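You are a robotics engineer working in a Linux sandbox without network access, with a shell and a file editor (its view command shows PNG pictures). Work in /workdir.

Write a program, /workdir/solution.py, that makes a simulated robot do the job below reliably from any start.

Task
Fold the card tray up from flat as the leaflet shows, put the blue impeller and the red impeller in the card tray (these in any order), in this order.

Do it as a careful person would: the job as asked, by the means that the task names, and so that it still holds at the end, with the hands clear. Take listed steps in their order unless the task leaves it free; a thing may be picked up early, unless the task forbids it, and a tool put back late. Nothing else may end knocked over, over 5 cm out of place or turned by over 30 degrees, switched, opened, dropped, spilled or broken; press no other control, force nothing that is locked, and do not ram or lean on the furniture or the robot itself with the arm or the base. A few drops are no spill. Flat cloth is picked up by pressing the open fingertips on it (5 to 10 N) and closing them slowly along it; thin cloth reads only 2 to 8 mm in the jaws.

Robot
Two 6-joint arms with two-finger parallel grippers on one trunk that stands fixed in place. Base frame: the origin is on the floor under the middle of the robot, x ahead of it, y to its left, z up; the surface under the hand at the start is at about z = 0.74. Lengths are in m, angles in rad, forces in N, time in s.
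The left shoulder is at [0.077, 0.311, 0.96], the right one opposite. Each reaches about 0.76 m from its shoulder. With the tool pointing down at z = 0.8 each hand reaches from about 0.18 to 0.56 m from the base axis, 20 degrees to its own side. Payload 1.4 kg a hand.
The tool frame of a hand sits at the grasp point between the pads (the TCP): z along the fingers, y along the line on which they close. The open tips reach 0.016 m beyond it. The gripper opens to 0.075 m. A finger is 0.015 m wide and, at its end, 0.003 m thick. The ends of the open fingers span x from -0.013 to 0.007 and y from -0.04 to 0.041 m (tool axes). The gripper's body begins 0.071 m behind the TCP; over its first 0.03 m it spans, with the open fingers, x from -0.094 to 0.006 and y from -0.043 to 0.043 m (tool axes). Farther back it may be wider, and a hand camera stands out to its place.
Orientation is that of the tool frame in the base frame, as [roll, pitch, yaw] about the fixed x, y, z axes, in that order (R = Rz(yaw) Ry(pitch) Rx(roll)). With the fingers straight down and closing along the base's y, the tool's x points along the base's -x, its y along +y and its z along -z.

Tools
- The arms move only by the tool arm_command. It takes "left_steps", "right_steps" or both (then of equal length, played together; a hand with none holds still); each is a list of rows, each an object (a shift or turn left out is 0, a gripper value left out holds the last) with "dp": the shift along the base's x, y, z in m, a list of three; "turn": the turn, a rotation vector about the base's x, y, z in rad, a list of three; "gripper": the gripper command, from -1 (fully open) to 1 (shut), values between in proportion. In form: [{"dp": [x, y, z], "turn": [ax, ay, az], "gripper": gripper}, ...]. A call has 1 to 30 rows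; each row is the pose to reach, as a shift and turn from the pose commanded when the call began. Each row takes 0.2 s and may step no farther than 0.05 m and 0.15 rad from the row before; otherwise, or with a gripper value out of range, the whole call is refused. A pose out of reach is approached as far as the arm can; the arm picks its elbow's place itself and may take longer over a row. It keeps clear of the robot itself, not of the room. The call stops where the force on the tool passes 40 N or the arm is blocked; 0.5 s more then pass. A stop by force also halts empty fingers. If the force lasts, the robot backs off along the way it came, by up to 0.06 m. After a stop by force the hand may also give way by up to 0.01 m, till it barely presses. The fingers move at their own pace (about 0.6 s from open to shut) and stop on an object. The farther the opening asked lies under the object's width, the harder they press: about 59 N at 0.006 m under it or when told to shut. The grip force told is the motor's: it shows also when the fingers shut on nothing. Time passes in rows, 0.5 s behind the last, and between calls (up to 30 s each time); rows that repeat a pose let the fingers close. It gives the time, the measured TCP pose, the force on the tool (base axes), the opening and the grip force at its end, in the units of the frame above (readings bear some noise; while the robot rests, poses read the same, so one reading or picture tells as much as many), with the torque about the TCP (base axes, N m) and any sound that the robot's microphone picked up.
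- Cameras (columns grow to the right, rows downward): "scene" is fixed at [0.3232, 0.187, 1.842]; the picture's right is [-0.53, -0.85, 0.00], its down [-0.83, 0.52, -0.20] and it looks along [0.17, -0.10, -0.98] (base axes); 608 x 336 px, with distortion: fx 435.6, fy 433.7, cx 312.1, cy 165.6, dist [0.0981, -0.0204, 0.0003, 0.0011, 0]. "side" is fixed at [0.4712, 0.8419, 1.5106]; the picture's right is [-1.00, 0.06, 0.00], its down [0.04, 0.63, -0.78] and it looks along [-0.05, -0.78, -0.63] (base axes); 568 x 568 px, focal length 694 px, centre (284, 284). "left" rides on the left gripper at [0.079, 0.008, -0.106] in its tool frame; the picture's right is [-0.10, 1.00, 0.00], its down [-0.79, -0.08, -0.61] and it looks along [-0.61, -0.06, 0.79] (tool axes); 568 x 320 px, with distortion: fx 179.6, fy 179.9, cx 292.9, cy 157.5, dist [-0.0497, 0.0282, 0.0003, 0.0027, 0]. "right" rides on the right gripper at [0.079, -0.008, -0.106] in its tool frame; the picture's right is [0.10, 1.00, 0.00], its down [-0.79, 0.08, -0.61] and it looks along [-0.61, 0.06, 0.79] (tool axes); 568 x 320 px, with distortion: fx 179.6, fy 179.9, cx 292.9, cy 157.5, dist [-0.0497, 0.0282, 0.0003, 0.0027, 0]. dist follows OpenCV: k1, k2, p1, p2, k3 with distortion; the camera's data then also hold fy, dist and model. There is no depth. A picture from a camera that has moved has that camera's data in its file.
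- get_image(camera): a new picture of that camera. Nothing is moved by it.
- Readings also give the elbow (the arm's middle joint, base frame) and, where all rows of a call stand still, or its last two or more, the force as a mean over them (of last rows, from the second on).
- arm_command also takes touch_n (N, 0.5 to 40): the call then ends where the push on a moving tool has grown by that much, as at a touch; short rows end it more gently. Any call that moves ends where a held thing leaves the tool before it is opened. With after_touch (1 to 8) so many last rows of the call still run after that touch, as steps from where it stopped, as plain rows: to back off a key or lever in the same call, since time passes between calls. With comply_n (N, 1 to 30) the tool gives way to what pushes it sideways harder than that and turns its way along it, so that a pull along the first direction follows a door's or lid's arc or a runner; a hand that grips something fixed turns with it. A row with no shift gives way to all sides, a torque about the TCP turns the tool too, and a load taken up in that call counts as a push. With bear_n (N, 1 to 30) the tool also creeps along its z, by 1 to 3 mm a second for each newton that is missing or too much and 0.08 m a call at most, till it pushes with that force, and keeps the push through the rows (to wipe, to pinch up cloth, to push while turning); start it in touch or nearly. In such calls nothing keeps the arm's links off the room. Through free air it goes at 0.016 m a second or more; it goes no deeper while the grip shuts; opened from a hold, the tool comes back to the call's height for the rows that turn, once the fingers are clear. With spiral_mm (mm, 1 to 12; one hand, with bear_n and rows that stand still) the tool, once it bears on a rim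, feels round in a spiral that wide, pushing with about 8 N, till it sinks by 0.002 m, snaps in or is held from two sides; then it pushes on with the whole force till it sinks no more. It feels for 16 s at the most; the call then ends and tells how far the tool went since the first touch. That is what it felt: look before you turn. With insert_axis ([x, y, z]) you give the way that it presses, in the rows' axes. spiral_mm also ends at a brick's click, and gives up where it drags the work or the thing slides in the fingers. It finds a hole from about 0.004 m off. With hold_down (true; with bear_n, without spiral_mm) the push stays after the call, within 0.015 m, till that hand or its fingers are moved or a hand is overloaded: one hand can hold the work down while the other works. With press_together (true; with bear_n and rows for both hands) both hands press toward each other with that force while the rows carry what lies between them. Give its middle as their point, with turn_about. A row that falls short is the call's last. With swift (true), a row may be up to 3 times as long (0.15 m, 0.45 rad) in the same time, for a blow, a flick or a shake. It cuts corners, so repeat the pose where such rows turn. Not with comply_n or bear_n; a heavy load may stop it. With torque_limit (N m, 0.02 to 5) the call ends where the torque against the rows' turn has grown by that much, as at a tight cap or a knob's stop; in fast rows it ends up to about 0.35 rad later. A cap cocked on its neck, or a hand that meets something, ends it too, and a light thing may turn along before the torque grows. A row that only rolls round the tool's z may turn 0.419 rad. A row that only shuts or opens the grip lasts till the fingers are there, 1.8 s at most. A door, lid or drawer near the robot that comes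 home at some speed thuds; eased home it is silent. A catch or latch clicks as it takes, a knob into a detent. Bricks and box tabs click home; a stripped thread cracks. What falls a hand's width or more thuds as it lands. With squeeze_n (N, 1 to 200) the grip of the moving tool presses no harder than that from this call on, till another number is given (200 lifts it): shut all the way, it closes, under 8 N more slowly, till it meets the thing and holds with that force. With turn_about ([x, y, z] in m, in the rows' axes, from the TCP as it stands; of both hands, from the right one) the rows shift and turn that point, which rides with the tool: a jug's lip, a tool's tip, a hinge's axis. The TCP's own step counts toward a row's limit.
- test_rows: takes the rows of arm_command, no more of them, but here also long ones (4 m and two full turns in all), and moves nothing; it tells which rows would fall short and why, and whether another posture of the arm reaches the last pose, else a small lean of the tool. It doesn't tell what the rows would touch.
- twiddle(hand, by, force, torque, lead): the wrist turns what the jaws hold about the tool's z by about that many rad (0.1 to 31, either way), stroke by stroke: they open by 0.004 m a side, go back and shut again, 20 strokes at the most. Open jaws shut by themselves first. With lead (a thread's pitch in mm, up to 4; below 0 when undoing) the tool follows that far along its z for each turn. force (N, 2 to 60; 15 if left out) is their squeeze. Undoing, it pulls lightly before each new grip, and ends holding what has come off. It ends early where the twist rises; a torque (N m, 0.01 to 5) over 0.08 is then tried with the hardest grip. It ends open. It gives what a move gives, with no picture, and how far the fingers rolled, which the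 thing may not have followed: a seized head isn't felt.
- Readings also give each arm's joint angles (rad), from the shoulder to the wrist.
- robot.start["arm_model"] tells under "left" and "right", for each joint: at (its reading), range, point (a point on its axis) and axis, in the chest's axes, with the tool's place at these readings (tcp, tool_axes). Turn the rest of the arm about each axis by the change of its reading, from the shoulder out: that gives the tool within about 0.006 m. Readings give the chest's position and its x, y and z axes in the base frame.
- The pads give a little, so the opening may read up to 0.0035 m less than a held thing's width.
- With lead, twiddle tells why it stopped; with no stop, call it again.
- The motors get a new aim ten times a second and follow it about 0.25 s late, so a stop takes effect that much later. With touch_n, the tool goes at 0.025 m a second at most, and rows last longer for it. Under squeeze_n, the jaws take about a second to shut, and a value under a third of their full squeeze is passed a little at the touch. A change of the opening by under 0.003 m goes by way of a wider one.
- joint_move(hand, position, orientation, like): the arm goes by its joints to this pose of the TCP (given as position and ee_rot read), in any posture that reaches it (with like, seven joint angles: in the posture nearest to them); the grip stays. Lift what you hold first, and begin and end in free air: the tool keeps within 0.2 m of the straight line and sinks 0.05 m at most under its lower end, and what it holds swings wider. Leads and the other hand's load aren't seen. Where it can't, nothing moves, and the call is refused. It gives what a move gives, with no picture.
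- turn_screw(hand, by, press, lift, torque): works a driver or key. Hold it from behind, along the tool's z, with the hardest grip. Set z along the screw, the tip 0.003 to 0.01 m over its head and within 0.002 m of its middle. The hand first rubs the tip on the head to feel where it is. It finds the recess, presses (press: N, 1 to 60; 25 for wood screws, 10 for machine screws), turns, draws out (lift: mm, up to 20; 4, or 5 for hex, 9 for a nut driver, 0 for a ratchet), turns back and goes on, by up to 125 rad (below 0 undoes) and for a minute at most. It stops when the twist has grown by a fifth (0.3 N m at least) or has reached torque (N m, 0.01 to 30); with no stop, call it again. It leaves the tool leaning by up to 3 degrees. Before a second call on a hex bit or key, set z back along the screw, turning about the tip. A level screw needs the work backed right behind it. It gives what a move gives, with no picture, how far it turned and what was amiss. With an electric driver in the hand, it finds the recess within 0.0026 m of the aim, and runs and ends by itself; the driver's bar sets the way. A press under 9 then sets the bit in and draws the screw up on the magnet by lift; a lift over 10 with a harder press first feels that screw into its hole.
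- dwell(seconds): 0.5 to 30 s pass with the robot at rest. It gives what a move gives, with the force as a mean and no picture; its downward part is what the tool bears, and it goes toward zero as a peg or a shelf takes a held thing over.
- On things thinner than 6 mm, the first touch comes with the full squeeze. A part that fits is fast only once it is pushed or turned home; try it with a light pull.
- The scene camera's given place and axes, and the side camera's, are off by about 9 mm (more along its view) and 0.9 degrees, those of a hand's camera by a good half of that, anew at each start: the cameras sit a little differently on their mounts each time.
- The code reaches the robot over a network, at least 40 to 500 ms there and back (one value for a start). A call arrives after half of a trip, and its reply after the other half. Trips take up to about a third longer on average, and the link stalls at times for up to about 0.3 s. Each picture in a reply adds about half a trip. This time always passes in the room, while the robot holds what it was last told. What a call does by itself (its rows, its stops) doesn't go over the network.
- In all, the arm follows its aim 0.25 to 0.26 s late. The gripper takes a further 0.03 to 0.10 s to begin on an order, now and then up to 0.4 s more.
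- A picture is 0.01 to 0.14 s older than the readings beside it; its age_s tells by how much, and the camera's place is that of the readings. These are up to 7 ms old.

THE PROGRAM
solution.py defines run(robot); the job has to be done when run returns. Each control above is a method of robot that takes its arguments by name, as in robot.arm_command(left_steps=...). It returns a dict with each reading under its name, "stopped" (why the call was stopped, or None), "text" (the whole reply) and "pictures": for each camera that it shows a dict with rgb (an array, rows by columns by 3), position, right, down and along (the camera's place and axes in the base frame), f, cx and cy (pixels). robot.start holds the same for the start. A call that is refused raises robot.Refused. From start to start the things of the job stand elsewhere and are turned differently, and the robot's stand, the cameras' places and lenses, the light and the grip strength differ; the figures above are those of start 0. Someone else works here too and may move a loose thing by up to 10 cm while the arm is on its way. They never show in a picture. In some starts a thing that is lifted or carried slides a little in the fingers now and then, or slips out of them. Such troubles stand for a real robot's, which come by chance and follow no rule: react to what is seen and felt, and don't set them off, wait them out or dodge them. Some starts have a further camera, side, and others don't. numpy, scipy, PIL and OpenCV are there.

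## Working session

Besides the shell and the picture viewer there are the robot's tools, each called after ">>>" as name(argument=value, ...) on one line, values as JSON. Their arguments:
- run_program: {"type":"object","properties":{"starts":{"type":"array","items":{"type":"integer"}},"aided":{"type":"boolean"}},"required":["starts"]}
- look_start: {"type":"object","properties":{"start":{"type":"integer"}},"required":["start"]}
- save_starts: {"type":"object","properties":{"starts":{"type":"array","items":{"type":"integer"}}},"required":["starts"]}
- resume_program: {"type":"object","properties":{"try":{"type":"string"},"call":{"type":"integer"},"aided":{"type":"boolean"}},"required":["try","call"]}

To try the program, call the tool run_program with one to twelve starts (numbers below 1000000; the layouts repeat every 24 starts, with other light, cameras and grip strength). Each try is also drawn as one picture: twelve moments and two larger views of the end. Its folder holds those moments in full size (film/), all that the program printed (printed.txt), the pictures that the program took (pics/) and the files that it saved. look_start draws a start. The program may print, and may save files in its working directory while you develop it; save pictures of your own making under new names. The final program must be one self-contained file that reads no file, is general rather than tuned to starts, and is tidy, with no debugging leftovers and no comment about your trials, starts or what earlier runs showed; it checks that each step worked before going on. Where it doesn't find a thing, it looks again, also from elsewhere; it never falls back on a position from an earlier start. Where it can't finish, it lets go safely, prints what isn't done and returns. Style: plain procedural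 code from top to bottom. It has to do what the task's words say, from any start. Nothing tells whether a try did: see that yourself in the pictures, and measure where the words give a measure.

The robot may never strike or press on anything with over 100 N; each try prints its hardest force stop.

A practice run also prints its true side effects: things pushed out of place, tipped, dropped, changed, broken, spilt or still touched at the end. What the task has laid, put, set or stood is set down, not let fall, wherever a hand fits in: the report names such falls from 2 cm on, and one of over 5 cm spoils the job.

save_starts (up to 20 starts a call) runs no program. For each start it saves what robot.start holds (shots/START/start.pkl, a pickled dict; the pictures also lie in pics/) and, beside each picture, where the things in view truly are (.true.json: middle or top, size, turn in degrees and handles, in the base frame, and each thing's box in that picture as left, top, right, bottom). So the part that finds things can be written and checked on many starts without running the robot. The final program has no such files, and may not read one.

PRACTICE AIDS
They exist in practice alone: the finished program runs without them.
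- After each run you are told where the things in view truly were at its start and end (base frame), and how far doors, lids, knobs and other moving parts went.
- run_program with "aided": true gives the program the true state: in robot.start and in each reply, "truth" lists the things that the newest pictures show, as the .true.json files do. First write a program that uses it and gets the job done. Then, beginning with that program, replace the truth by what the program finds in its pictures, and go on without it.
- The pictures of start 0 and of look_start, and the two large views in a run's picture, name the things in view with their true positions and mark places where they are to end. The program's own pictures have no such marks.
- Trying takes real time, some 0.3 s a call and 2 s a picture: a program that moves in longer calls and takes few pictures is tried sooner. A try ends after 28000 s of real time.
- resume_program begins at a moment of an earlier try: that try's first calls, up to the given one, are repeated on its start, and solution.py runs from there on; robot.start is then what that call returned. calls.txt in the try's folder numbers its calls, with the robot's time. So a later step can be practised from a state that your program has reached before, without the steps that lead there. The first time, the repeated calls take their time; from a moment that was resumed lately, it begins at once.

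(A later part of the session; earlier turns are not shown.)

```bash
cd /workdir && cat src/g_plan.py src/h_job.py
```

```text
# ---------------------------------------------------------------- choosing where and how to work
# A task is a stance with its way points. The merit of a tray pose for a task is the least room
# that the hand keeps from its limits and from other things; an impeller in the way caps it.

AMPLE, CAPPED = 0.02, 0.003
POSES = box_points(np.arange(0.29, 0.60, 0.015), np.arange(-0.26, 0.27, 0.02), np.radians(np.arange(20, 150, 7)))
END_HAND = {0: 'left', 2: 'right'}
FAR_WALL, NEAR_WALL = 3, 1


def on_table(poses, side, points):
    """Points in a side's frame, for each of these tray poses in the base frame."""
    spin = rot(2, poses[:, 2] + side * np.pi / 2)
    return points @ np.swapaxes(spin, 1, 2) + np.c_[poses[:, :2], np.full(len(poses), TABLE)][:, None], spin


def impeller_distance(colour, points):
    offset = points - S['impeller'][colour]
    across = np.hypot(offset[..., 0], offset[..., 1])
    return np.minimum(np.maximum(across - 0.028, offset[..., 2] - 0.028), np.maximum(across - 0.006, offset[..., 2] - 0.047))


def task_poses(task, poses):
    stance, keys = task
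    p, spin = on_table(poses, stance.side, np.array([tool_place(k) for k in keys]))
    return p, spin[:, None] @ np.array([k['R'] for k in keys]), np.array([k['gap'] for k in keys])


def outline_at(poses):
    """The tray's cut edges and the corners of its floor, for each of these poses."""
    points = rim_points(np.r_[0, 0, 0, S['tray'][3:]])[RIM_CUT | (RIM_PANEL == 2)][::4] - TABLE * UP
    return on_table(poses, 0, points)[0]


def capped(room, points, radii=0):
    for colour in S['impeller']:
        near = (impeller_distance(colour, points) - radii).reshape(len(room), -1).min(1) < 0.012
        room = np.where(near, np.minimum(room, CAPPED + 0.05 * (room - CAPPED)), room)
    return np.minimum(room, AMPLE)


def task_merit(task, poses):
    p, R, gap = task_poses(task, poses)
    room = free_room(task[0].hand, p, R, gap).min(1)
    pressing = [k['p'] for k in task[1] if k['force'][2] < -8]
    if pressing:
        room = np.minimum(room, map_value(S['inside'], on_table(poses, task[0].side, np.array(pressing))[0]).min(1) - 0.012)
    return capped(room, *hand_balls(p, R, gap))


def card_merit(poses):
    points = outline_at(poses)
    room = np.minimum(np.minimum(leaflet_distance(points), map_value(S['clutter'], points)), points[..., 0] - 0.165).min(1)
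    return capped(np.minimum(room - 0.008, map_value(S['inside'], poses) - 0.055), points)


def way_between(start, goal):
    return np.linspace(start, goal, 9)[1:]


def best_pose(start, grip, needs):
    """The pose to which the grip can slide the tray that best suits the needs, and its merit.

    Each need is a list of tasks of which one has to be possible."""
    poses = np.r_[[start], POSES[(np.linalg.norm(POSES[:, :2] - start[:2], axis=1) < 0.25) & (abs(POSES[:, 2] - start[2]) < 1.2)]]
    merit = card_merit(poses)
    merit[0] = max(merit[0], 0.008)
    for tasks in [[grip]] + needs:
        keep = (merit > max(-0.004, np.percentile(merit, 40) - 0.012)) | (np.arange(len(merit)) == 0)
        poses = poses[keep]
        merit = np.minimum(merit[keep], np.max([task_merit(task, poses) for task in tasks], 0))
    effort = np.linalg.norm((poses - start) * [1, 1, 0.15], axis=1)
    score = merit - 0.025 * effort - 0.002 * (effort > 0)
    best = np.argsort(-score)[:120]
    ways = way_between(start, poses[best]).reshape(-1, 3)
    allowance = max(0, -card_merit(start[None])[0])
    on_way = np.minimum(card_merit(ways) + allowance + 0.004, task_merit(grip, ways)).reshape(8, -1).min(0)
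    score = score[best] - np.where(effort[best] > 0, np.maximum(merit[best] - np.where(on_way > 0.008, AMPLE, on_way), 0), 0)
    return poses[best[score.argmax()]], score.max()


def wall_stances(side, places=(0,), pitches=(15, 27)):
    return [Stance(hand, side, face, pitch, t) for hand in HANDS for face in (1, -1) for pitch in pitches for t in places]


def raising_task(stance):
    press, _, lift, _ = prise_path(stance, 0)
    straddle, close, depth = pinch_path(stance, 18)
    return stance, [hover(stance, 80), press[-1], lift[-1], straddle[1], close[-1], wall_key(stance, 82, depth)]


def gripping_task(stance, angle):
    straddle, close, _ = pinch_path(stance, angle)
    return stance, [hover(stance, 80), straddle[0], straddle[1], close[-1], wall_key(stance, 80)]


def creasing_task(stance, peak):
    return stance, [wall_key(stance, angle) for angle in (80, 105, (105 + peak) / 2, peak)] + [hover(stance, 80)]


def clamp_stance(end, pitch=30):
    """The hand of that end on the near wall."""
    return Stance(END_HAND[end], end, 0, pitch, 1 if end == 0 else -1)


def clamp_place(end):
    return 56 if ('end', end) in S['done'] else 66


def clamping_task(end):
    stance, n = clamp_stance(end), clamp_place(end)
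    return stance, [clamp_key(stance, n, press=16), clamp_key(stance, n, 68, 45), clamp_key(stance, n, 68, 45, above=55),
                    clamp_key(stance, n, 85, OPEN, above=72)]


def ear_tasks(end, sign):
    tasks = []
    for stance in (Stance(END_HAND[end], end, 0, pitch, sign) for pitch in (28, 18)):
        push, squeeze, leave = ear_path(stance, HELD_ANGLE, -20 if (end + sign) % 4 == FAR_WALL else 0)
        tasks.append((stance, [hover(stance, 120), push[0], push[1], push[3], push[-1], squeeze[-1], leave[-2], leave[-1]]))
    return tasks


def flap_tasks(end):
    tasks = []
    for stance in (Stance(END_HAND[end], end, face, pitch, 0) for face in (1, -1) for pitch in (15, 25, 5)):
        press, _, lift, _ = prise_path(stance, 0)
        up, over, pinch, _ = roll_path(stance)
        scoop = scoop_path(stance, 217, 13)
        tasks.append((stance, [hover(stance, 170), press[-1], lift[-1], scoop[0], scoop[2], up[0], up[1], over[0], pinch[-1]]))
    return tasks


def seat_tasks(end):
    return [(stance, seat_path(stance, 18)[0][::4]) for stance in (Stance(END_HAND[end], end, 0, pitch, 0) for pitch in (10, 25))]


def end_needs(end):
    """What is still to be done at one end, as far as the order of the steps allows it now."""
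    needs = [ear_tasks(end, sign) for sign in (1, -1) if ('ear', end, sign) not in S['done']]
    if all(('ear', 2 - end, sign) in S['done'] for sign in (1, -1)):
        needs += [flap_tasks(end), seat_tasks(end)]
    return needs


def best_task(tasks):
    """The task that suits the tray where it lies, and its merit; the first ones and short flights are preferred."""
    merits, scores = [task_merit(task, S['tray'][None, :3])[0] for task in tasks], []
    for number, (task, merit) in enumerate(zip(tasks, merits)):
        p, R, _ = task_poses(task, S['tray'][None, :3])
        travel = abs(solve(task[0].hand, p[0, 0], R[0, 0])[0] - S['now'][task[0].hand]).max()
        scores.append(min(merit, 0.012) - 0.002 * min(travel, 1) - 0.00003 * (abs(task[0].t) + abs(task[0].pitch - 15)) - 1e-5 * number)
    return tasks[np.argmax(scores)], merits[np.argmax(scores)]


# ---------------------------------------------------------------- the steps

def side_frame(side, pose=None):
    return (S['tray'] if pose is None else pose)[:3] + [0, 0, side * np.pi / 2]


def crease_angle(index):
    return np.degrees(S['tray'][index])


def move(stance, keys, **options):
    play(stance.hand, placed(side_frame(stance.side), keys), **options)


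def fly_to(stance, k):
    k = placed(side_frame(stance.side), [k])[0]
    fly(stance.hand, tool_place(k), k['R'], k['gap'])


def look_from(stance, k, changed=()):
    """Go to a way point above the work and measure the tray, unless that has just been done from there."""
    if S['holder'] is None or S['holder'].hand == stance.hand:
        park(OTHER[stance.hand])
    goal = placed(side_frame(stance.side), [k])[0]
    p, R = true_pose(stance.hand, S['aim'][stance.hand])
    there = np.linalg.norm(p - tool_place(goal)) < 0.04 and np.linalg.norm(turn_between(R, goal['R'])) < 0.25
    if not there:
        fly_to(stance, k)
    if changed or not there:
        locate(stance.hand, changed)


def unmoved(pose):
    return np.linalg.norm((S['tray'][:3] - pose) * [1, 1, 0.15]) < 0.025


def slide(stance, grip, goal):
    """Slide the tray, held in this grip, to the goal."""
    if abs(goal - S['tray'][:3]).max() > 1e-3:
        play(stance.hand, [placed(side_frame(stance.side, pose), [grip])[0] for pose in way_between(S['tray'][:3], goal)])
        S['tray'][:3] = goal


def check_gap(hand, least, most, what):
    if not least <= finger_gap(hand) * 1000 <= most:
        raise Trouble(f'the {hand} hand does not hold {what}')


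def prise(stance, angle):
    """Bend up a panel that lies too flat to be gripped."""
    press, nip, _, leave = prise_path(stance, angle)
    move(stance, press[:1], step=0.03)
    move(stance, press[1:])
    p, R = tool_now(stance.hand)
    height = (p + R @ pad(stance.face, press[-1]['gap'] * 1000) / 1000)[2] - TABLE - 0.003 - 0.007 * sind(stance.pitch)
    S['height error'][stance.hand] = np.clip(height, -0.006, 0.006)
    move(stance, nip, squeeze_n=11)
    span = finger_gap(stance.hand) * 1000
    if abs(span - nip[0]['gap'] * 1000 - 15) < 8:
        move(stance, prise_path(stance, angle, span)[2])
    move(stance, leave, step=0.02, squeeze_n=200)


def pinch(stance, angle):
    straddle, close, depth = pinch_path(stance, angle)
    move(stance, straddle[:1], step=0.03)
    move(stance, straddle[1:])
    move(stance, close)
    check_gap(stance.hand, 1, 4.5, 'the wall')
    return depth


def let_wall_go(stance, angle, depth):
    move(stance, [wall_key(stance, angle, depth), wall_key(stance, angle, depth, 50, rows=2)])
    move(stance, [wall_key(stance, angle, depth, 50, above=48), hover(stance, 80)], step=0.03)


def raising_tasks(side):
    return [raising_task(stance) for stance in wall_stances(side, (0, 45, -45), (15, 27, 5))]


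def raise_wall(side):
    """Bring a side wall up so far that it can be gripped well."""
    task, merit = best_task(raising_tasks(side))
    stance, pose = task[0], S['tray'][:3].copy()
    if merit < -0.004:
        raise Trouble('no hand reaches the wall')
    if make_way([task], [pose]):
        return False
    look_from(stance, hover(stance, 80))
    angle = max(crease_angle(WALL[side]), 0)
    if angle > 27 or not unmoved(pose):
        return angle > 27
    if angle < 13:
        prise(stance, angle)
        move(stance, [hover(stance, 80)], step=0.03)
        S['tray'][WALL[side]] = np.radians(angle + 13)
    else:
        depth = pinch(stance, angle)
        move(stance, [wall_key(stance, 82, depth, press=6)])
        let_wall_go(stance, 65, depth)
        S['tray'][WALL[side]] = np.radians(37)
    locate(stance.hand, [(WALL[side], np.arange(0, 56, 4))])
    return crease_angle(WALL[side]) > 27


def crease_wall(side, peak, least, then):
    """Bend a wall past upright so that it springs back no farther than wanted; slide the tray to suit what comes then."""
    pose, plans = S['tray'][:3].copy(), []
    tasks = [gripping_task(stance, crease_angle(WALL[side])) for stance in wall_stances(side, (0, 45, -45))]
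    merits = np.array([task_merit(task, pose[None])[0] - 0.00004 * abs(task[0].t) for task in tasks])
    for number in np.argsort(-merits):
        stance = tasks[number][0]
        if merits[number] > -0.004 and sum(plan[1][0][:3] == stance[:3] for plan in plans) < 1:
            goal, merit = best_pose(pose, (stance, [wall_key(stance, 80)]), [[creasing_task(stance, peak)]])
            plans.append((min(merit, merits[number] + 0.004), tasks[number], goal))
    if not plans:
        raise Trouble('no hand reaches the wall')
    _, task, goal = max(plans, key=lambda plan: plan[0])
    stance, grip = task[0], wall_key(task[0], 80)
    while peak > 90 and task_merit(creasing_task(stance, peak), goal[None])[0] < -0.004:
        peak -= 4
    after = best_pose(goal, (stance, [grip, hover(stance, 80)]), then)[0]
    if make_way([task], [pose]) or make_way([(stance, [grip])], np.r_[way_between(pose, goal), way_between(goal, after)]) \
            or make_way([creasing_task(stance, peak)], [goal]):
        return False
    look_from(stance, hover(stance, 80))
    if not unmoved(pose):
        return False
    depth = pinch(stance, crease_angle(WALL[side]))
    move(stance, [wall_key(stance, 80, depth)])
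    slide(stance, wall_key(stance, 80, depth), goal)
    rest = np.interp(peak, (80, 128, 134, 140, 155), (38, 72, 78, 83, 91))
    if peak > 90:
        move(stance, [wall_key(stance, angle, depth, press=6) for angle in (90, peak - 15, peak)])
        wait(4)
    grip = wall_key(stance, max(rest + 2, 70), depth)
    move(stance, [grip])
    check_gap(stance.hand, 1, 4.5, 'the wall')
    slide(stance, grip, after)
    let_wall_go(stance, max(rest + 2, 70), depth)
    S['tray'][WALL[side]] = np.radians(rest)
    ears = [EAR[(side - 1, 1)], EAR[((side + 1) % 4, -1)]]
    locate(stance.hand, [(WALL[side], np.arange(30, 111, 4))] + [(ear, np.arange(-40, 11, 5)) for ear in ears])
    return crease_angle(WALL[side]) >= least


def release():
    """The hand that holds the tray lets it go."""
    if S['holder']:
        stance, S['holder'] = S['holder'], None
        n = clamp_place(stance.side)
        move(stance, [clamp_key(stance, n, rows=2), clamp_key(stance, n, 80, rows=2), clamp_key(stance, n, 80, 36, rows=3)])
        move(stance, [clamp_key(stance, n, 80, 36, above=62)], step=0.025)


def hold_for(end):
    """Have the other end's hand hold the tray down by its near wall, in a pose that suits the work at this end."""
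    task = clamping_task(2 - end)
    stance, n, pose = task[0], clamp_place(2 - end), S['tray'][:3].copy()
    if S['holder'] == stance and S['force'][stance.hand].any() and 0.001 < finger_gap(stance.hand) < 0.0045:
        return True
    release()
    goal, _ = best_pose(pose, (stance, task[1][:1]), end_needs(end))
    if make_way([task], np.r_[[pose], way_between(pose, goal)]) or \
            make_way([max(tasks, key=lambda task: task_merit(task, goal[None])[0]) for tasks in end_needs(end)], [goal]):
        return False
    look_from(stance, task[1][-1], [(WALL[NEAR_WALL], np.arange(50, 101, 4))])
    if not unmoved(pose):
        return False
    angle = np.clip(crease_angle(WALL[NEAR_WALL]), 60, 100)
    move(stance, [clamp_key(stance, n, angle, 42, above=45)], step=0.03)
    move(stance, [clamp_key(stance, n, angle, 42), clamp_key(stance, n, angle, rows=4)], step=0.02)
    check_gap(stance.hand, 1, 4.5, 'the wall')
    slide(stance, clamp_key(stance, n, max(angle, 78)), goal)
    move(stance, [clamp_key(stance, n, 80, press=6), clamp_key(stance, n, press=15)])
    S['holder'], S['tray'][WALL[NEAR_WALL]] = stance, np.radians(HELD_ANGLE)
    return True


def fold_ear(end, sign):
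    if not hold_for(end):
        return False
    stance, wall, ear = best_task(ear_tasks(end, sign))[0][0], WALL[(end + sign) % 4], EAR[(end, sign)]
    look_from(stance, hover(stance, 120, 0))
    push, squeeze, leave = ear_path(stance, np.clip(crease_angle(wall), 75, 100), crease_angle(ear))
    move(stance, push[:1], step=0.03)
    move(stance, push[1:], step=0.015)
    move(stance, squeeze)
    move(stance, leave[:-1])
    move(stance, [leave[-1], hover(stance, 120, 0)], step=0.025)
    S['tray'][ear] = np.radians(82)
    locate(stance.hand, [(ear, np.arange(-30, 101, 5))])
    return crease_angle(ear) > 72


def flap_edge(end):
    """How far out and how high the free edge of an end flap is, in mm."""
    edge = rim_points(np.r_[0, 0, 0, S['tray'][3:]], side_axes(end)[None, :, 0] * FLAP_END / 1000, np.array([INNER[end]]))[0]
    return abs(edge[0]) * 1000, (edge[2] - TABLE) * 1000 - 1.5


def roll_end(end):
    """Fold an end flap up, over the ears and down inside, till its tabs click into the floor."""
    if not hold_for(end):
        return False
    stance = best_task(flap_tasks(end))[0][0]
    hand, flap = stance.hand, [OUTER[end], TOP[end], INNER[end]]
    if crease_angle(OUTER[end]) < 25:
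        look_from(stance, hover(stance, 170))
        if flap_edge(end)[1] < 10.5:
            prise(stance, max(crease_angle(INNER[end]), 0))
            move(stance, [hover(stance, 170)], step=0.03)
            S['tray'][INNER[end]] += np.radians(13)
            locate(hand, [(INNER[end], np.arange(0, 41, 3))])
            if flap_edge(end)[1] < 10.5:
                return False
        scoop = scoop_path(stance, *flap_edge(end))
        move(stance, scoop[:1], step=0.03)
        move(stance, scoop[1:4])
        move(stance, scoop[4:-1])
        move(stance, [scoop[-1], roll_path(stance)[0][0]], step=0.025)
        S['tray'][flap] = np.radians([39, 1, max(17, crease_angle(INNER[end]))])
        locate(hand, [(OUTER[end], np.arange(0, 61, 5))])
        if crease_angle(OUTER[end]) < 25:
            return False
    up, over, pinch_keys, leave = roll_path(stance)
    S['clicks'] = 0
    if np.linalg.norm(true_pose(hand, S['aim'][hand])[0] - tool_place(placed(side_frame(end), up)[0])) > 0.03:
        fly_to(stance, up[0])
    move(stance, up, step=0.015)
    move(stance, over)
    move(stance, pinch_keys)
    home = 0.004 < finger_gap(hand) < 0.012
    move(stance, leave[:1])
    move(stance, leave[1:], step=0.025)
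    S['tray'][flap] = np.radians([90, 80, 100] if home else [50, 55, 35])
    if home:
        seat = best_task(seat_tasks(end))[0][0]
        fly_to(seat, seat_path(seat, 0)[0][0])
        for t, force in ((0, 16), (30, 18), (-30, 18)):
            for keys in seat_path(seat._replace(t=t), force):
                move(seat, keys)
            if S['clicks'] >= 2:
                break
        move(seat, [hover(seat, 130, 0)], step=0.03)
    locate(hand, [(OUTER[end], np.arange(30, 96, 5))])
    return home and crease_angle(OUTER[end]) > 80
```

```bash
cd /workdir && cat src/i_impeller.py src/y_run.py src/z_debug.py
```

```text
def stem_grip(hand, places, pitches):
    """The heading and pitch at which the hand best holds an impeller at all of these places, and the merit of that."""
    heading = np.degrees(np.arctan2(*(np.mean(places, 0) - SHOULDER[hand][:2])[::-1]))
    grips = [(heading + off, pitch) for pitch in pitches for off in (0, 25, -25, 55, -55)]
    merits = []
    for heading, pitch in grips:
        task = (Stance(hand, 0, 0, pitch, 0), [stem_key(heading, pitch, gap=40), stem_key(heading, pitch, 75)])
        merits.append(free_room(hand, *task_poses(task, np.c_[places, np.zeros(len(places))])).min())
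    number = np.argmax(np.minimum(merits, 0.01) - 0.00002 * np.arange(len(grips)))
    return grips[number], merits[number]


def search_impeller(colour):
    """Look for an impeller with the fixed cameras, the arms out of the way, and then with the hands' cameras."""
    for hand in HANDS:
        park(hand)
    for camera in S['fixed']:
        found = find_impeller(look(camera), colour, S['tray'], 0.7)
        if found:
            S['impeller'][colour] = found[0]
            return
    for hand in HANDS:
        for p, R in viewpoints(hand, np.r_[0.45, SHOULDER[hand][1] * 0.8, TABLE], 4):
            fly(hand, p, R, OPEN / 1000)
            found = find_impeller(look(hand), colour, S['tray'], 0.7)
            if found:
                S['impeller'][colour] = found[0]
                return
        park(hand)
    raise Trouble(f'the {colour} impeller is not to be seen')


def pick(hand, colour, heading, pitch):
    """Lift an impeller by its stem; False if it does not stand where it was last seen."""
    park(OTHER[hand])
    place = S['impeller'][colour]
    above = placed(np.r_[place[:2], 0], [stem_key(heading, pitch, 70, OPEN)])[0]
    fly(hand, tool_place(above) - 0.025 * rot(2, np.radians(heading))[:, 0], above['R'], OPEN / 1000)
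    found = find_impeller(look(hand), colour, place, 0.15)
    if not found:
        del S['impeller'][colour]
        return False
    S['impeller'][colour] = found[0]
    if np.linalg.norm(found[0] - place) > 0.03:
        return False
    frame = np.r_[found[0][:2], 0]
    play(hand, placed(frame, [stem_key(heading, pitch, 30, 44)]), step=0.025)
    play(hand, placed(frame, [stem_key(heading, pitch, 0, 44, 3), stem_key(heading, pitch, 0, 24), stem_key(heading, pitch, rows=4)]))
    check_gap(hand, 6, 14, f'the {colour} impeller')
    play(hand, placed(frame, [stem_key(heading, pitch, 10, rows=2), stem_key(heading, pitch, 72)]), step=0.02)
    check_gap(hand, 6, 14, f'the {colour} impeller')
    return True


def set_down(hand, colour, heading, pitch, place, height):
    frame = np.r_[place, 0]
    play(hand, placed(frame, [stem_key(heading, pitch, 72)]), step=0.03)
    check_gap(hand, 6, 14, f'the {colour} impeller')
    play(hand, placed(frame, [stem_key(heading, pitch, height + 14), stem_key(heading, pitch, height - 2, rows=4)]), step=0.02)
    play(hand, placed(frame, [stem_key(heading, pitch, height - 2, 32, 3), stem_key(heading, pitch, 75, 32)]), step=0.02)
    S['impeller'][colour] = np.r_[place, TABLE]


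def set_aside(colour, avoid):
    """Stand an impeller on a free spot in easy reach, clear of these points and of the middle of the work."""
    release()
    place = S['impeller'][colour]
    spots = box_points(np.arange(0.26, 0.66, 0.02), np.arange(-0.5, 0.51, 0.02), [TABLE])
    others = [p for name, p in S['impeller'].items() if name != colour]
    avoid = np.concatenate([avoid[:, :2], rim_points(S['tray'])[:, :2], np.reshape(others, (-1, 3))[:, :2]])
    clear = np.linalg.norm(spots[:, None, :2] - avoid, axis=-1).min(1)
    room = np.min([map_value(S['inside'], spots) - 0.045, map_value(S['clutter'], spots) - 0.06,
                   leaflet_distance(spots) - 0.06, clear - 0.05], 0)
    score = np.minimum(room, 0.012) * 6 + np.minimum(clear, 0.14) - 0.15 * np.linalg.norm(spots - place, axis=1)
    best = None
    for hand in HANDS:
        far = np.linalg.norm(spots[:, :2] - SHOULDER[hand][:2], axis=1)
        for number in np.argsort(-np.where((far > 0.22) & (far < 0.5) & (room > 0), score, -1))[:10]:
            grip, merit = stem_grip(hand, [place[:2], spots[number, :2]], (15, 30, 45, 54, 62))
            if room[number] > 0 and (best is None or score[number] + 10 * min(merit, 0.003) > best[0]):
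                best = (score[number] + 10 * min(merit, 0.003), hand, grip, spots[number, :2])
    if best is None:
        raise Trouble(f'no free spot for the {colour} impeller')
    _, hand, grip, spot = best
    if pick(hand, colour, *grip):
        set_down(hand, colour, *grip, spot, 0)


def make_way(tasks, poses):
    """Set aside an impeller that is in the way of the tray at these poses or of the tasks; True if there was one."""
    poses = np.array(poses)
    points = [outline_at(poses).reshape(-1, 3)]
    radii = [np.zeros(len(points[0]))]
    for task in tasks:
        middles, radius = hand_balls(*task_poses(task, poses))
        points.append(middles.reshape(-1, 3))
        radii.append(np.broadcast_to(radius, middles.shape[:-1]).ravel())
    points, radii = np.concatenate(points), np.concatenate(radii)
    for colour in list(S['impeller']):
        if (impeller_distance(colour, points) - radii).min() < 0.008:
            set_aside(colour, points[points[:, 2] - radii < TABLE + 0.06])
            return True
    return False


def in_tray(colour):
    n, t, _ = (S['impeller'][colour] - [*S['tray'][:2], 0]) @ rot(2, S['tray'][2]) * 1000
    return abs(n) < 68 and abs(t) < 38


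def put_in(colour):
    """Stand an impeller in the half of the tray that is nearer to it, or in the one that is still free."""
    release()
    if colour not in S['impeller']:
        search_impeller(colour)
    place, axis = S['impeller'][colour], rot(2, S['tray'][2])[:2, 0]
    taken = [S['impeller'][name] for name in S['impeller'] if name != colour and in_tray(name)]
    half = -np.sign((taken[0][:2] - S['tray'][:2]) @ axis) if taken else np.sign((place[:2] - S['tray'][:2]) @ axis)
    spot = S['tray'][:2] + 0.036 * half * axis
    if not in_tray(colour):
        options = {hand: stem_grip(hand, [place[:2], spot], (15, 24, 32)) for hand in HANDS}
        hand = max(HANDS, key=lambda hand: options[hand][1])
        grip, merit = options[hand]
        if merit < -0.002:
            set_aside(colour, np.zeros((0, 3)))
            return False
        if not pick(hand, colour, *grip):
            return False
        locate()
        set_down(hand, colour, *grip, S['tray'][:2] + 0.036 * half * rot(2, S['tray'][2])[:2, 0], 3)
    for hand in HANDS:
        park(hand)
    del S['impeller'][colour]
    locate()
    return colour in S['impeller'] and in_tray(colour)


def begin(robot):
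    S.clear()
    S.update(robot=robot, sent={}, aim={}, lead={}, strain={}, force={}, gap={}, mount={}, impeller={}, clicks=0,
             holder=None, done=set(), tried=collections.Counter(),
             fixed=[camera for camera in ('scene', 'side') if camera in robot.start['pictures']],
             error={'left': np.zeros(16), 'right': np.zeros(16), 'scene': np.zeros(6), 'side': np.zeros(6)},
             tray=np.zeros(15), leaflet=np.array([2.0, 0, np.pi]), clutter=np.ones(MAP_POINTS.shape[:2]))
    S['height error'] = {'left': 0.0, 'right': 0.0}
    note(robot.start)
    S['sent'], S['adrift'] = dict(S['now']), set(HANDS)
    for hand in HANDS:
        start_afresh(hand)
        (p, R), (place, axes) = read_pose(hand, robot.start), picture_pose(robot.start['pictures'][hand])
        S['mount'][hand], S['gap'][hand] = ((place - p) @ R, R.T @ axes), OPEN / 1000


def let_go():
    """Open both hands where they are and lift them clear."""
    S['holder'] = None
    for hand in HANDS:
        start_afresh(hand)
        p, R = true_pose(hand, S['now'][hand])
        if p[2] < TABLE + 0.13:
            gap = min(finger_gap(hand) + 0.025, OPEN / 1000)
            rows = [S['now'][hand]] * 3 + [raised(hand, S['now'][hand], height, 0) for height in np.arange(0.015, TABLE + 0.15 - p[2], 0.015)]
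            try:
                send(hand, with_lead(hand, rows), [gap] * len(rows), squeeze_n=200)
            except Trouble:
                pass


def persist(name, step, *details):
    """Repeat a step till it reports success."""
    troubles = 0
    while name not in S['done']:
        S['tried'][name] += 1
        if S['tried'][name] > 9 or troubles > 3:
            raise Trouble(f'{step.__name__} did not work')
        try:
            if step(*details):
                S['done'].add(name)
        except Trouble as trouble:
            print(f'{step.__name__}: {trouble}')
            troubles += 1
            let_go()
            for hand in HANDS:
                park(hand)
            locate()


def fold_walls():
    far_needs = [[raising_task(stance) for stance in wall_stances(FAR_WALL)]]
    near_needs = [[raising_task(stance) for stance in wall_stances(NEAR_WALL)]]
    if ('up', FAR_WALL) not in S['done'] and best_task(raising_tasks(FAR_WALL))[1] < min(0.002, best_task(raising_tasks(NEAR_WALL))[1]):
        persist(('up', NEAR_WALL), raise_wall, NEAR_WALL)
        persist('fetch', crease_wall, NEAR_WALL, 80, 27, far_needs)
    persist(('up', FAR_WALL), raise_wall, FAR_WALL)
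    persist(('wall', FAR_WALL), crease_wall, FAR_WALL, 150, 80, near_needs)
    persist(('up', NEAR_WALL), raise_wall, NEAR_WALL)
    persist(('wall', NEAR_WALL), crease_wall, NEAR_WALL, 130, 62, [[clamping_task(0)]] + end_needs(2))


def work():
    fold_walls()
    for end in (2, 0):
        for sign in (1, -1):
            persist(('ear', end, sign), fold_ear, end, sign)
    for end in (0, 2):
        persist(('end', end), roll_end, end)
    for colour in COLOURS:
        persist(colour, put_in, colour)


def run(robot):
    begin(robot)
    try:
        calibrate()
        work()
    except Trouble as trouble:
        print('Not done:', trouble)
        let_go()
    for hand in HANDS:
        park(hand)


# ================================================================ development only
import pickle, time, traceback
np.set_printoptions(precision=3, suppress=True, linewidth=220)
LOG = []
TRACE = open('trace.txt', 'w')
SHORT = {'front wall': 'F', 'back wall': 'B', 'left front ear': 'lf', 'left back ear': 'lb', 'right front ear': 'rf', 'right back ear': 'rb', 'left outer wall': 'Lo', 'left wall top': 'Lt', 'left inner wall': 'Li', 'right outer wall': 'Ro', 'right wall top': 'Rt', 'right inner wall': 'Ri'}


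def truth_state(things, near):
    d = {x['name']: x for x in things or []}
    if 'card tray' not in d:
        return None
    c = d['card tray']
    a = np.radians(c['yaw'])
    if 'card tray right outer wall' in d and 'card tray left outer wall' in d:
        v = np.array(d['card tray right outer wall']['pivot']) - d['card tray left outer wall']['pivot']
        a = np.arctan2(v[1], v[0])
    a = near + (a - near + np.pi / 2) % np.pi - np.pi / 2
    x = np.r_[c['centre'][:2], a, np.full(12, np.nan)]
    for name, t in d.items():
        if 'now' not in t:
            continue
        u, v, _ = (np.array(t['centre'] if 'ear' not in name else t['pivot']) - c['centre']) @ rot(2, a)
        end = 0 if u > 0 else 2
        if 'ear' in name: i = EAR[(end, int(np.sign(u * v)))]
        elif 'outer' in name: i = OUTER[end]
        elif 'top' in name: i = TOP[end]
        elif 'inner' in name: i = INNER[end]
        else: i = WALL[1 if ((np.array(t['pivot']) - c['centre']) @ rot(2, a))[1] > 0 else 3]
        x[i] = np.radians(t['now'])
    return x


def tray_text(x):
    if x is None:
        return ''
    a = ['%d' % round(v) if np.isfinite(v) else '?' for v in np.degrees(x[3:])]
    return '@%.0f,%.0f,%.1f W %s/%s E0 %s/%s E2 %s/%s F0 %s/%s/%s F2 %s/%s/%s' % (x[0] * 1000, x[1] * 1000, np.degrees(x[2]), *a[:6], a[6], a[8], a[10], a[7], a[9], a[11])


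def snapshot():
    return pickle.loads(pickle.dumps({k: tuple(v) if k == 'holder' and v else v for k, v in S.items() if k not in ('robot', 'reply', 'clutter', 'inside')}))


class Recorder:
    def __init__(self, robot):
        self.robot, self.start, self.Refused, self.calls, self.truth, self.clock = robot, robot.start, robot.Refused, 0, robot.start.get('truth'), robot.start['clock']

    def __getattr__(self, name):
        def call(**kw):
            r = getattr(self.robot, name)(**kw)
            self.calls += 1
            self.clock = r.get('clock', self.clock)
            self.truth = (self.truth or []) + (r.get('truth') or []) if name == 'get_image' else r.get('truth')
            LOG.append({'call': self.calls, 'name': name, 'reply': r, 'S': snapshot(), 'kw': kw, 'cpu': time.process_time(), 'wall': time.time()})
            extra = [l for l in r['text'].split('\n') if not l.startswith(('left_', 'right_', 'chest', 'clock', 'right joints', 'left joints', 'truth', 'stops so far', 'picture'))]
            if extra and name != 'get_image':
                print('   **', str(extra)[:230], file=TRACE)
            return r
        return call


def true_tray():
    return truth_state(S['robot'].truth, S['tray'][2])


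def traced(name, after=None):
    inner = globals()[name]

    def outer(*args, **kw):
        result = inner(*args, **kw)
        after(result, *args, **kw)
        return result
    globals()[name] = outer


def say(*words):
    print('#%d t%.0f' % (S['robot'].calls, S['robot'].clock), *words, flush=True, file=TRACE)


def played(_, hand, keys, *a, **kw):
    import inspect
    k = keys[-1]
    p, R = tool_now(hand)
    back = rot(2, -S['tray'][2])
    J, w = jacobian(hand, S['now'][hand], k['tip']), 1 / (STICTION * STIFFNESS)
    F = np.linalg.lstsq(J.T * w[:, None], STIFFNESS * (S['sent'][hand] - S['now'][hand] - S['lead'][hand]) * w, rcond=None)[0]
    f = inspect.stack()[2]
    say(hand[0], f.function, 'to', np.round(back @ (k['p'] - [*S['tray'][:2], TABLE]) * 1000).astype(int), 'err', np.round(back @ (p + R @ k['tip'] - k['p']) * 1000).astype(int),
        'F', np.round(back @ F).astype(int), 'gap %.1f/%.0f' % (finger_gap(hand) * 1000, S['reply'][hand + '_finger_force']), tray_text(true_tray()))


traced('play', played)
traced('sight_blank', lambda r, hand, view: say('sight', hand, r is not None))
traced('fit_arms', lambda r, *a: say('arms', tray_text(S['tray']), 'true', tray_text(true_tray())[:18], '\n   ', np.round(S['error']['left'] / ARM_ERROR, 1), '\n   ', np.round(S['error']['right'] / ARM_ERROR, 1)))
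traced('survey', lambda r, *a: say('survey', S['leaflet'], S['impeller'], S['error']['scene'], S['error']['side']))
MARKS, LOOKS, RESUME = [], [], None
USE_TRUTH = True
real_track = track_tray


def track_tray(views, changed):
    guess, t0 = S['tray'].copy(), time.process_time()
    truth = true_tray()
    if truth is None or not USE_TRUTH:
        tray = real_track(views, changed)
    else:
        tray = np.where(np.isnan(truth), guess, truth)
        tray[:3] += S['offset']
        near, _, _, quality = fit_outline(views[:1], tray, spread_of(0.004, 0.02), (6, 4, 3, 3))
        tray = near if quality > 0.4 else tray
    LOOKS.append({'call': S['robot'].calls, 'count': len(views), 'guess': guess, 'changed': changed, 'truth': truth, 'tray': tray})
    say('LOOK', tray_text(tray), '| true', tray_text(truth))
    return tray


def calibrated(*a):
    truth = true_tray()
    S['offset'] = np.zeros(3) if truth is None else S['tray'][:3] - truth[:3]


traced('calibrate', calibrated)
traced('best_pose', lambda r, start, grip, needs: say('best_pose', grip[0], np.round(r[0] * [1000, 1000, 57.3]), round(r[1] * 1000)))
traced('fly', lambda r, hand, *a: say('fly', hand, tray_text(true_tray())))
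traced('find_impeller', lambda r, view, colour, *a: r and r[1] < 0.75 and say('impeller', colour, r))
traced('set_down', lambda r, *a: say('set down', a))
plain_persist = persist


def persist(name, step, *details):
    def marked(*a):
        MARKS.append((S['robot'].calls, name, snapshot()))
        say('==== STEP', name)
        try:
            ok = step(*a)
        except Trouble as t:
            say('TROUBLE', t, [f.name for f in traceback.extract_tb(t.__traceback__)][1:])
            raise
        say('==== ->', ok)
        return ok
    marked.__name__ = step.__name__
    if name not in S['done']:
        plain_persist(name, marked, *details)
        if name == STOP_AFTER:
            raise Trouble('stop')


STOP_AFTER = None
plain_begin, plain_calibrate = begin, calibrate


def begin(robot):
    if RESUME is None:
        return plain_begin(robot)
    import base64, zlib
    S.clear()
    S.update(pickle.loads(zlib.decompress(base64.b64decode(RESUME))), robot=robot)
    robot.calls = S.pop('calls')
    S['holder'] = S['holder'] and Stance(*S['holder'])
    note({**S.pop('last reply'), **robot.start})


def calibrate():
    if RESUME is None:
        plain_calibrate()


plain_run = run


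def run(robot):
    t0 = time.time()
    try:
        plain_run(Recorder(robot))
    except Exception:
        traceback.print_exc()
    finally:
        print('t %.0f' % S['robot'].clock, len(S['done']), {k: v for k, v in S['tried'].items() if v > 1})
        say('end; wall %.0f s, cpu %.0f s' % (time.time() - t0, time.process_time()), time.strftime('%H:%M:%S'))
        pickle.dump({'log': LOG, 'start': robot.start, 'maps': {k: S.get(k) for k in ('clutter', 'inside')}, 'S': snapshot(), 'marks': MARKS, 'looks': LOOKS}, open('log.pkl', 'wb'))
```

```bash
cd /workdir && cat dev/x2.py dev/build.py dev/load.py dev/mock.py dev/t_plan.py; ls runs | tail -20
```

```text
def attempt(c, full=False, sides=(1, 3)):
    tasks = []
    for side in sides:
        for st in wall_stances(side, (0, 45, -45), (c['pitch'],)):
            press, _, lift, _ = prise_path(st, 0)
            top = {**lift[-1], 'R': along(st, 45 if full else 12)}
            tasks.append((st, [hover(st, 80, height=70), press[-1], top]))
    task, merit = best_task(tasks)
    if merit < -0.003:
        return 'unreachable'
    st = task[0]; h = st.hand; face = st.face; N = c['N']
    park(OTHER[h]); fly_to(st, hover(st, 80, height=70))
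    S['tray'] = track_tray([look(h)], ())
    a0 = np.degrees(true_tray()[WALL[st.side]])
    edge = HALF_WIDTH + 58 * cosd(a0) + 1.5 * sind(a0)
    def outer(n, height, roll, apart, gap, force=(0, 0, 0), share=1, rows=1):
        R = along(st, roll)
        return key([n, st.t, height] + R[:, 1] * face * apart * (1 - share), R, gap, pad(face, apart * (1 - 2 * share)), force, rows)
    if c['mode'] == 'nip':
        n, sh = edge + 5, c['share']
        move(st, [outer(n, 12 + a0, -3, 75, 75), outer(n, 0, -3, 75, 75, rows=2), outer(n, 0, -3, 75, 75, (0, 0, -N), sh, 3)])
        move(st, [outer(n, 0, -3, 70, 55, (0, 0, -N), sh, 3)], squeeze_n=c['sq'])
    else:
        sh = c['share']
        move(st, [outer(edge + 8, 12 + a0, -7, 72, 72), outer(edge + 8, 0, -7, 72, 72, rows=2), outer(edge + 6, 0, -7, 72, 72, (-1.5, 0, -3), rows=2),
                  outer(edge - 4, 0, -7, 72, 72, (-3, 0, -3), rows=3), outer(edge - 4, 0, -3, 72, 72, (-2, 0, -N), sh, 3)])
        move(st, [outer(edge - 4, 0, -3, 71, 55, (-2, 0, -N), sh, 3)], squeeze_n=c['sq'])
    g = finger_gap(h) * 1000
    p, R = tool_now(h)
    fr = side_frame(st.side)
    n, t, z = (p + R @ pad(face, g) / 1000 - [fr[0], fr[1], TABLE + S['height error'][h]]) @ rot(2, fr[2]) * 1000
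    roll = -np.degrees(np.arcsin(face * R[2, 1]))
    state = lambda: '%.0f/%.0f/%.0f' % (np.degrees(true_tray()[WALL[st.side]]), finger_gap(h) * 1000, S['reply'][h + '_finger_force'])
    out = [state()]
    def pin(height, roll, gap=50, force=(-c['fx'], 0, -N), rows=1):
        return key((n, st.t, height), along(st, roll), gap, pad(face, g), force, rows)
    if full:
        move(st, [pin(3, r) for r in (1, 5, 10, 15, 20)]); out.append(state())
        move(st, [pin(3, r) for r in (25, 30, 35, 40, 45, 45, 45)]); out.append(state())
        move(st, [pin(5, 30, 75, (0, 0, 0), 2), pin(40, 0, 75, (0, 0, 0))], squeeze_n=200); out.append(state())
    else:
        move(st, [pin(3, r) for r in (1, 5, 8)]); out.append(state())
        move(st, [pin(3, -3, rows=2), pin(5, -3, 75, (0, 0, 0), 2), pin(28, 0, 75, (0, 0, 0))], squeeze_n=200)
    return '%s%d%+d n%.0f z%.0f r%.1f ' % (h[0], st.side, face, n, z, roll) + ' '.join(out)


def work():
    base = dict(sq=9, N=16, share=0.4, fx=3)
    def go(c, *a):
        try:
            print(c['mode'], c['pitch'], attempt(c, *a))
        except Trouble as t:
            print(c['mode'], c['pitch'], str(t)[:50]); let_go()
    for side in (1, 3):
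        for pitch in (0, 15, 27):
            for mode in ('nip', 'push'):
                go({**base, 'mode': mode, 'pitch': pitch}, False, (side,))
    for side, mode in ((3, 'push'), (3, 'nip'), (1, 'nip'), (1, 'push')):
        go({**base, 'mode': mode, 'pitch': 15}, True, (side,))
"""build.py [NAME=value ...] [resume RUN CALL]"""
import sys,glob,pickle,zlib,base64
src=''.join(open(f).read() for f in sorted(glob.glob('/workdir/src/[a-z]_*.py')))
a=sys.argv[1:]
if 'resume' in a:
    i=a.index('resume');run,call=a[i+1],int(a[i+2]);a=a[:i]+a[i+3:]
    d=glob.glob(f'/workdir/runs/{run}*');assert len(d)==1,d
    L=pickle.load(open(d[0]+'/log.pkl','rb'))
    m=[m for m in L['marks'] if m[0]==call][0]
    last=[x for x in L['log'] if x['call']<=call and x['name']!='get_image']
    rep={k:v for k,v in (last[-1]['reply'] if last else L['start']).items() if k not in('pictures','truth')}
    S={**m[2],**L['maps'],'calls':call,'last reply':rep}
    src+='\nRESUME = %r\n'%base64.b64encode(zlib.compress(pickle.dumps(S)))
    print(d[0],m[1])
src+='\n'+'\n'.join(open(x).read() if x.endswith('.py') else x for x in a)+'\n'
open('/workdir/solution.py','w').write(src)
compile(src,'s','exec')
import sys,glob,pickle,time,json;sys.path.insert(0,'/workdir/dev')
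import numpy as np,cv2
from mock import *
np.set_printoptions(precision=3,suppress=True,linewidth=220)
def load(g,debug=False):
    src=''.join(open(f).read() for f in sorted(glob.glob('/workdir/src/[a-y]_*.py')))
    if 'def run' not in src: src+='def run(robot):pass\n'
    if debug: src+=open('/workdir/src/z_debug.py').read().split("traced('play'")[0]
    open('/tmp/all.py','w').write(src)
    exec(compile(src,'/tmp/all.py','exec'),g)
def runlog(n): return pickle.load(open(glob.glob(f'/workdir/runs/{int(n):03d}_*')[0]+'/log.pkl','rb'))
def logs(pattern): return [(d.split('/')[-1],pickle.load(open(d+'/log.pkl','rb'))) for d in sorted(glob.glob(f'/workdir/runs/{pattern}*'))]
def restore(g,L,l,final=False):
    S=g['S'];S.clear();S.update(pickle.loads(pickle.dumps(l['S'])));S.update(L['maps'])
    if final:S['error']=L['S']['error']
    last=[x for x in L['log'] if x['call']<=l['call'] and x['name']!='get_image']
    g['note'](last[-1]['reply'] if last else L['start'])
def draw(g,v,tray,col=(0,255,0),im=None,k=1):
    if im is None: im=cv2.resize(v['rgb'][...,::-1],None,fx=k,fy=k,interpolation=cv2.INTER_CUBIC)
    i,flat,out,bare=g['contour'](v,tray);px=g['project'](v,g['rim_points'](tray,flat,g['RIM_PANEL'][i]));ok=g['sample'](v['free'],px)>0.5
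    for p,b in zip(px[ok],bare[ok]):cv2.circle(im,tuple(int(x) for x in (p+0.5)*k),1 if b else 0,col,-1)
    return im
def sheet(T,cols,name='/workdir/v/a.png'):
    h=max(t.shape[0] for t in T);w=max(t.shape[1] for t in T);T=[cv2.copyMakeBorder(t,0,h-t.shape[0],0,w-t.shape[1],0) for t in T]
    while len(T)%cols:T.append(T[0]*0)
    cv2.imwrite(name,np.vstack([np.hstack(T[i:i+cols]) for i in range(0,len(T),cols)]))
"""kinematic mock: checks the code paths only"""
import pickle,sys,numpy as np
from scipy.spatial.transform import Rotation as Rot
class Refused(Exception):pass
class Mock:
    Refused=Refused
    def __init__(s,n):
        s.start=pickle.load(open(f'/workdir/shots/{n}/start.pkl','rb'));s.r={k:v for k,v in s.start.items() if k!='pictures'};s.r['text']='';s.rows=0
    def arm_command(s,**kw):
        for h in('left','right'):
            if h+'_steps' in kw:
                st=kw[h+'_steps'];assert 1<=len(st)<=30;a=np.zeros(3);b=Rot.identity()
                for x in st:
                    assert np.linalg.norm(np.array(x['dp'])-a)<=0.05 and (Rot.from_rotvec(x['turn'])*b.inv()).magnitude()<=0.15
                    a=np.array(x['dp']);b=Rot.from_rotvec(x['turn'])
                s.r[h+'_position']=list(np.array(s.r[h+'_position'])+a);s.r[h+'_ee_rot']=list((b*Rot.from_euler('xyz',s.r[h+'_ee_rot'])).as_euler('xyz'))
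                s.r[h+'_finger_gap']=(1-st[-1]['gripper'])*0.0375;s.r['clock']+=0.2*len(st)+0.8
        return dict(s.r)
    def joint_move(s,**kw): return dict(s.r)
    def dwell(s,seconds): s.r['clock']+=seconds+0.3;return dict(s.r)
    def get_image(s,camera): s.r['clock']+=0.4;return dict(s.r)|{'pictures':{camera:s.start['pictures'][camera]}}
from load import *
import traceback,os
load(globals())
V='-v' in sys.argv
def locate(hand=None,changed=()): pass
def check_gap(*a): pass
def find_ok(view,colour,near,within): return (S['impeller'][colour],1)
def calibrate():
    for h in HANDS:park(h)
    v=look('scene');import pickle
    for h in HANDS:S['now'][h]=solve(h,*read_pose(h,S['robot'].start))[0]
    v=look('scene');S['tray']=find_blank(v)
    tr={}
    for f in glob.glob(f'/workdir/shots/{n}/pics/*.true.json'):
        for x in json.load(open(f))['things']: tr[x['name']]=x
    S['error']['scene'][:2]=tr['card tray']['centre'][:2]-S['tray'][:2]
    v=look('scene');S['tray']=find_blank(v);survey(v);note(S['robot'].r)
    off=S['tray'][:2]-tr['card tray']['centre'][:2]
    for c in COLOURS:
        if c+' impeller' in tr:S['impeller'][c]=np.r_[tr[c+' impeller']['centre'][:2]+off,TABLE]
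    # the arms hide parts of the table in start pictures: extend the hull
    real=S['inside']
    e=np.r_[-1,1]/2**.5 if fam[n] else np.r_[-1.,0]
    pts=MAP_POINTS[real>0][:,:2];lim=(pts@e).max()
    S['inside']=np.minimum(lim-MAP_POINTS[...,:2]@e,MAP_POINTS[...,:2]@(np.r_[1,1]/2**.5 if fam[n] else np.r_[0,1.])+(0.17 if fam[n] else 0.42))
    cl=np.zeros(real.shape,np.uint8)
    if 'new disc' in tr: cl|=np.linalg.norm(MAP_POINTS[...,:2]-tr['new disc']['centre'][:2],axis=-1)<0.03
    if 'scrap tray' in tr: cl|=np.linalg.norm(MAP_POINTS[...,:2]-tr['scrap tray']['centre'][:2],axis=-1)<0.08
    S['clutter']=depth_in(1-cl) if cl.any() else np.ones(real.shape)
    globals()['find_impeller']=find_ok
fam={i:i not in(1,4,6,10,12,15,16) for i in range(24)}
real_find=find_impeller
_bp=best_pose
def best_pose(start,grip,needs):
    r=_bp(start,grip,needs);OUT.append('%s%d:%d,%d,%d/%d'%(grip[0].hand[0],grip[0].face,r[0][0]*1000,r[0][1]*1000,np.degrees(r[0][2]),r[1]*1000));return r
_sa=set_aside
def set_aside(c,a):
    p=S['impeller'][c].copy();_sa(c,a);OUT.append('ASIDE %s %s>%s'%(c,np.round(p[:2],2),np.round(S['impeller'][c][:2],2)))
_bt=best_task
def best_task(t):
    r=_bt(t)
    if r[1]<0.002:OUT.append('low%d:%d'%(r[0][0].side,r[1]*1000))
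    return r
_mv=move
def move(stance,keys,**kw):
    _mv(stance,keys,**kw)
    if keys[-1]['gap']==0 and stance.side in(0,2):S['reply'][stance.hand+'_finger_gap']=S['robot'].r[stance.hand+'_finger_gap']=0.008 if stance.face else 0.002
    S['clicks']=2
def put_in(c,_p=put_in):
    try: return _p(c) or (c not in S['impeller'])
    finally:
        if c not in S['impeller']: S['impeller'][c]=np.r_[S['tray'][:2]+0.03*rot(2,S['tray'][2])[:2,0],TABLE]
for n in [int(a) for a in sys.argv[1:] if a!='-v']:
    find_impeller=real_find;OUT=[];m=Mock(n);t0=time.time()
    try: run(m)
    except Exception: traceback.print_exc()
    print(n,'t',round(m.r['clock']),'cpu %.0f'%(time.time()-t0),len(S['done']),' '.join(OUT),flush=True)
031_start16
032_start16
033_start16
034_start16
035_start0
035_start1
035_start16
035_start9
036_start15
036_start16
037_start12
037_start16
037_start3
037_start5
038_start10
038_start17
038_start3
039_start17
039_start3
039_start8
```

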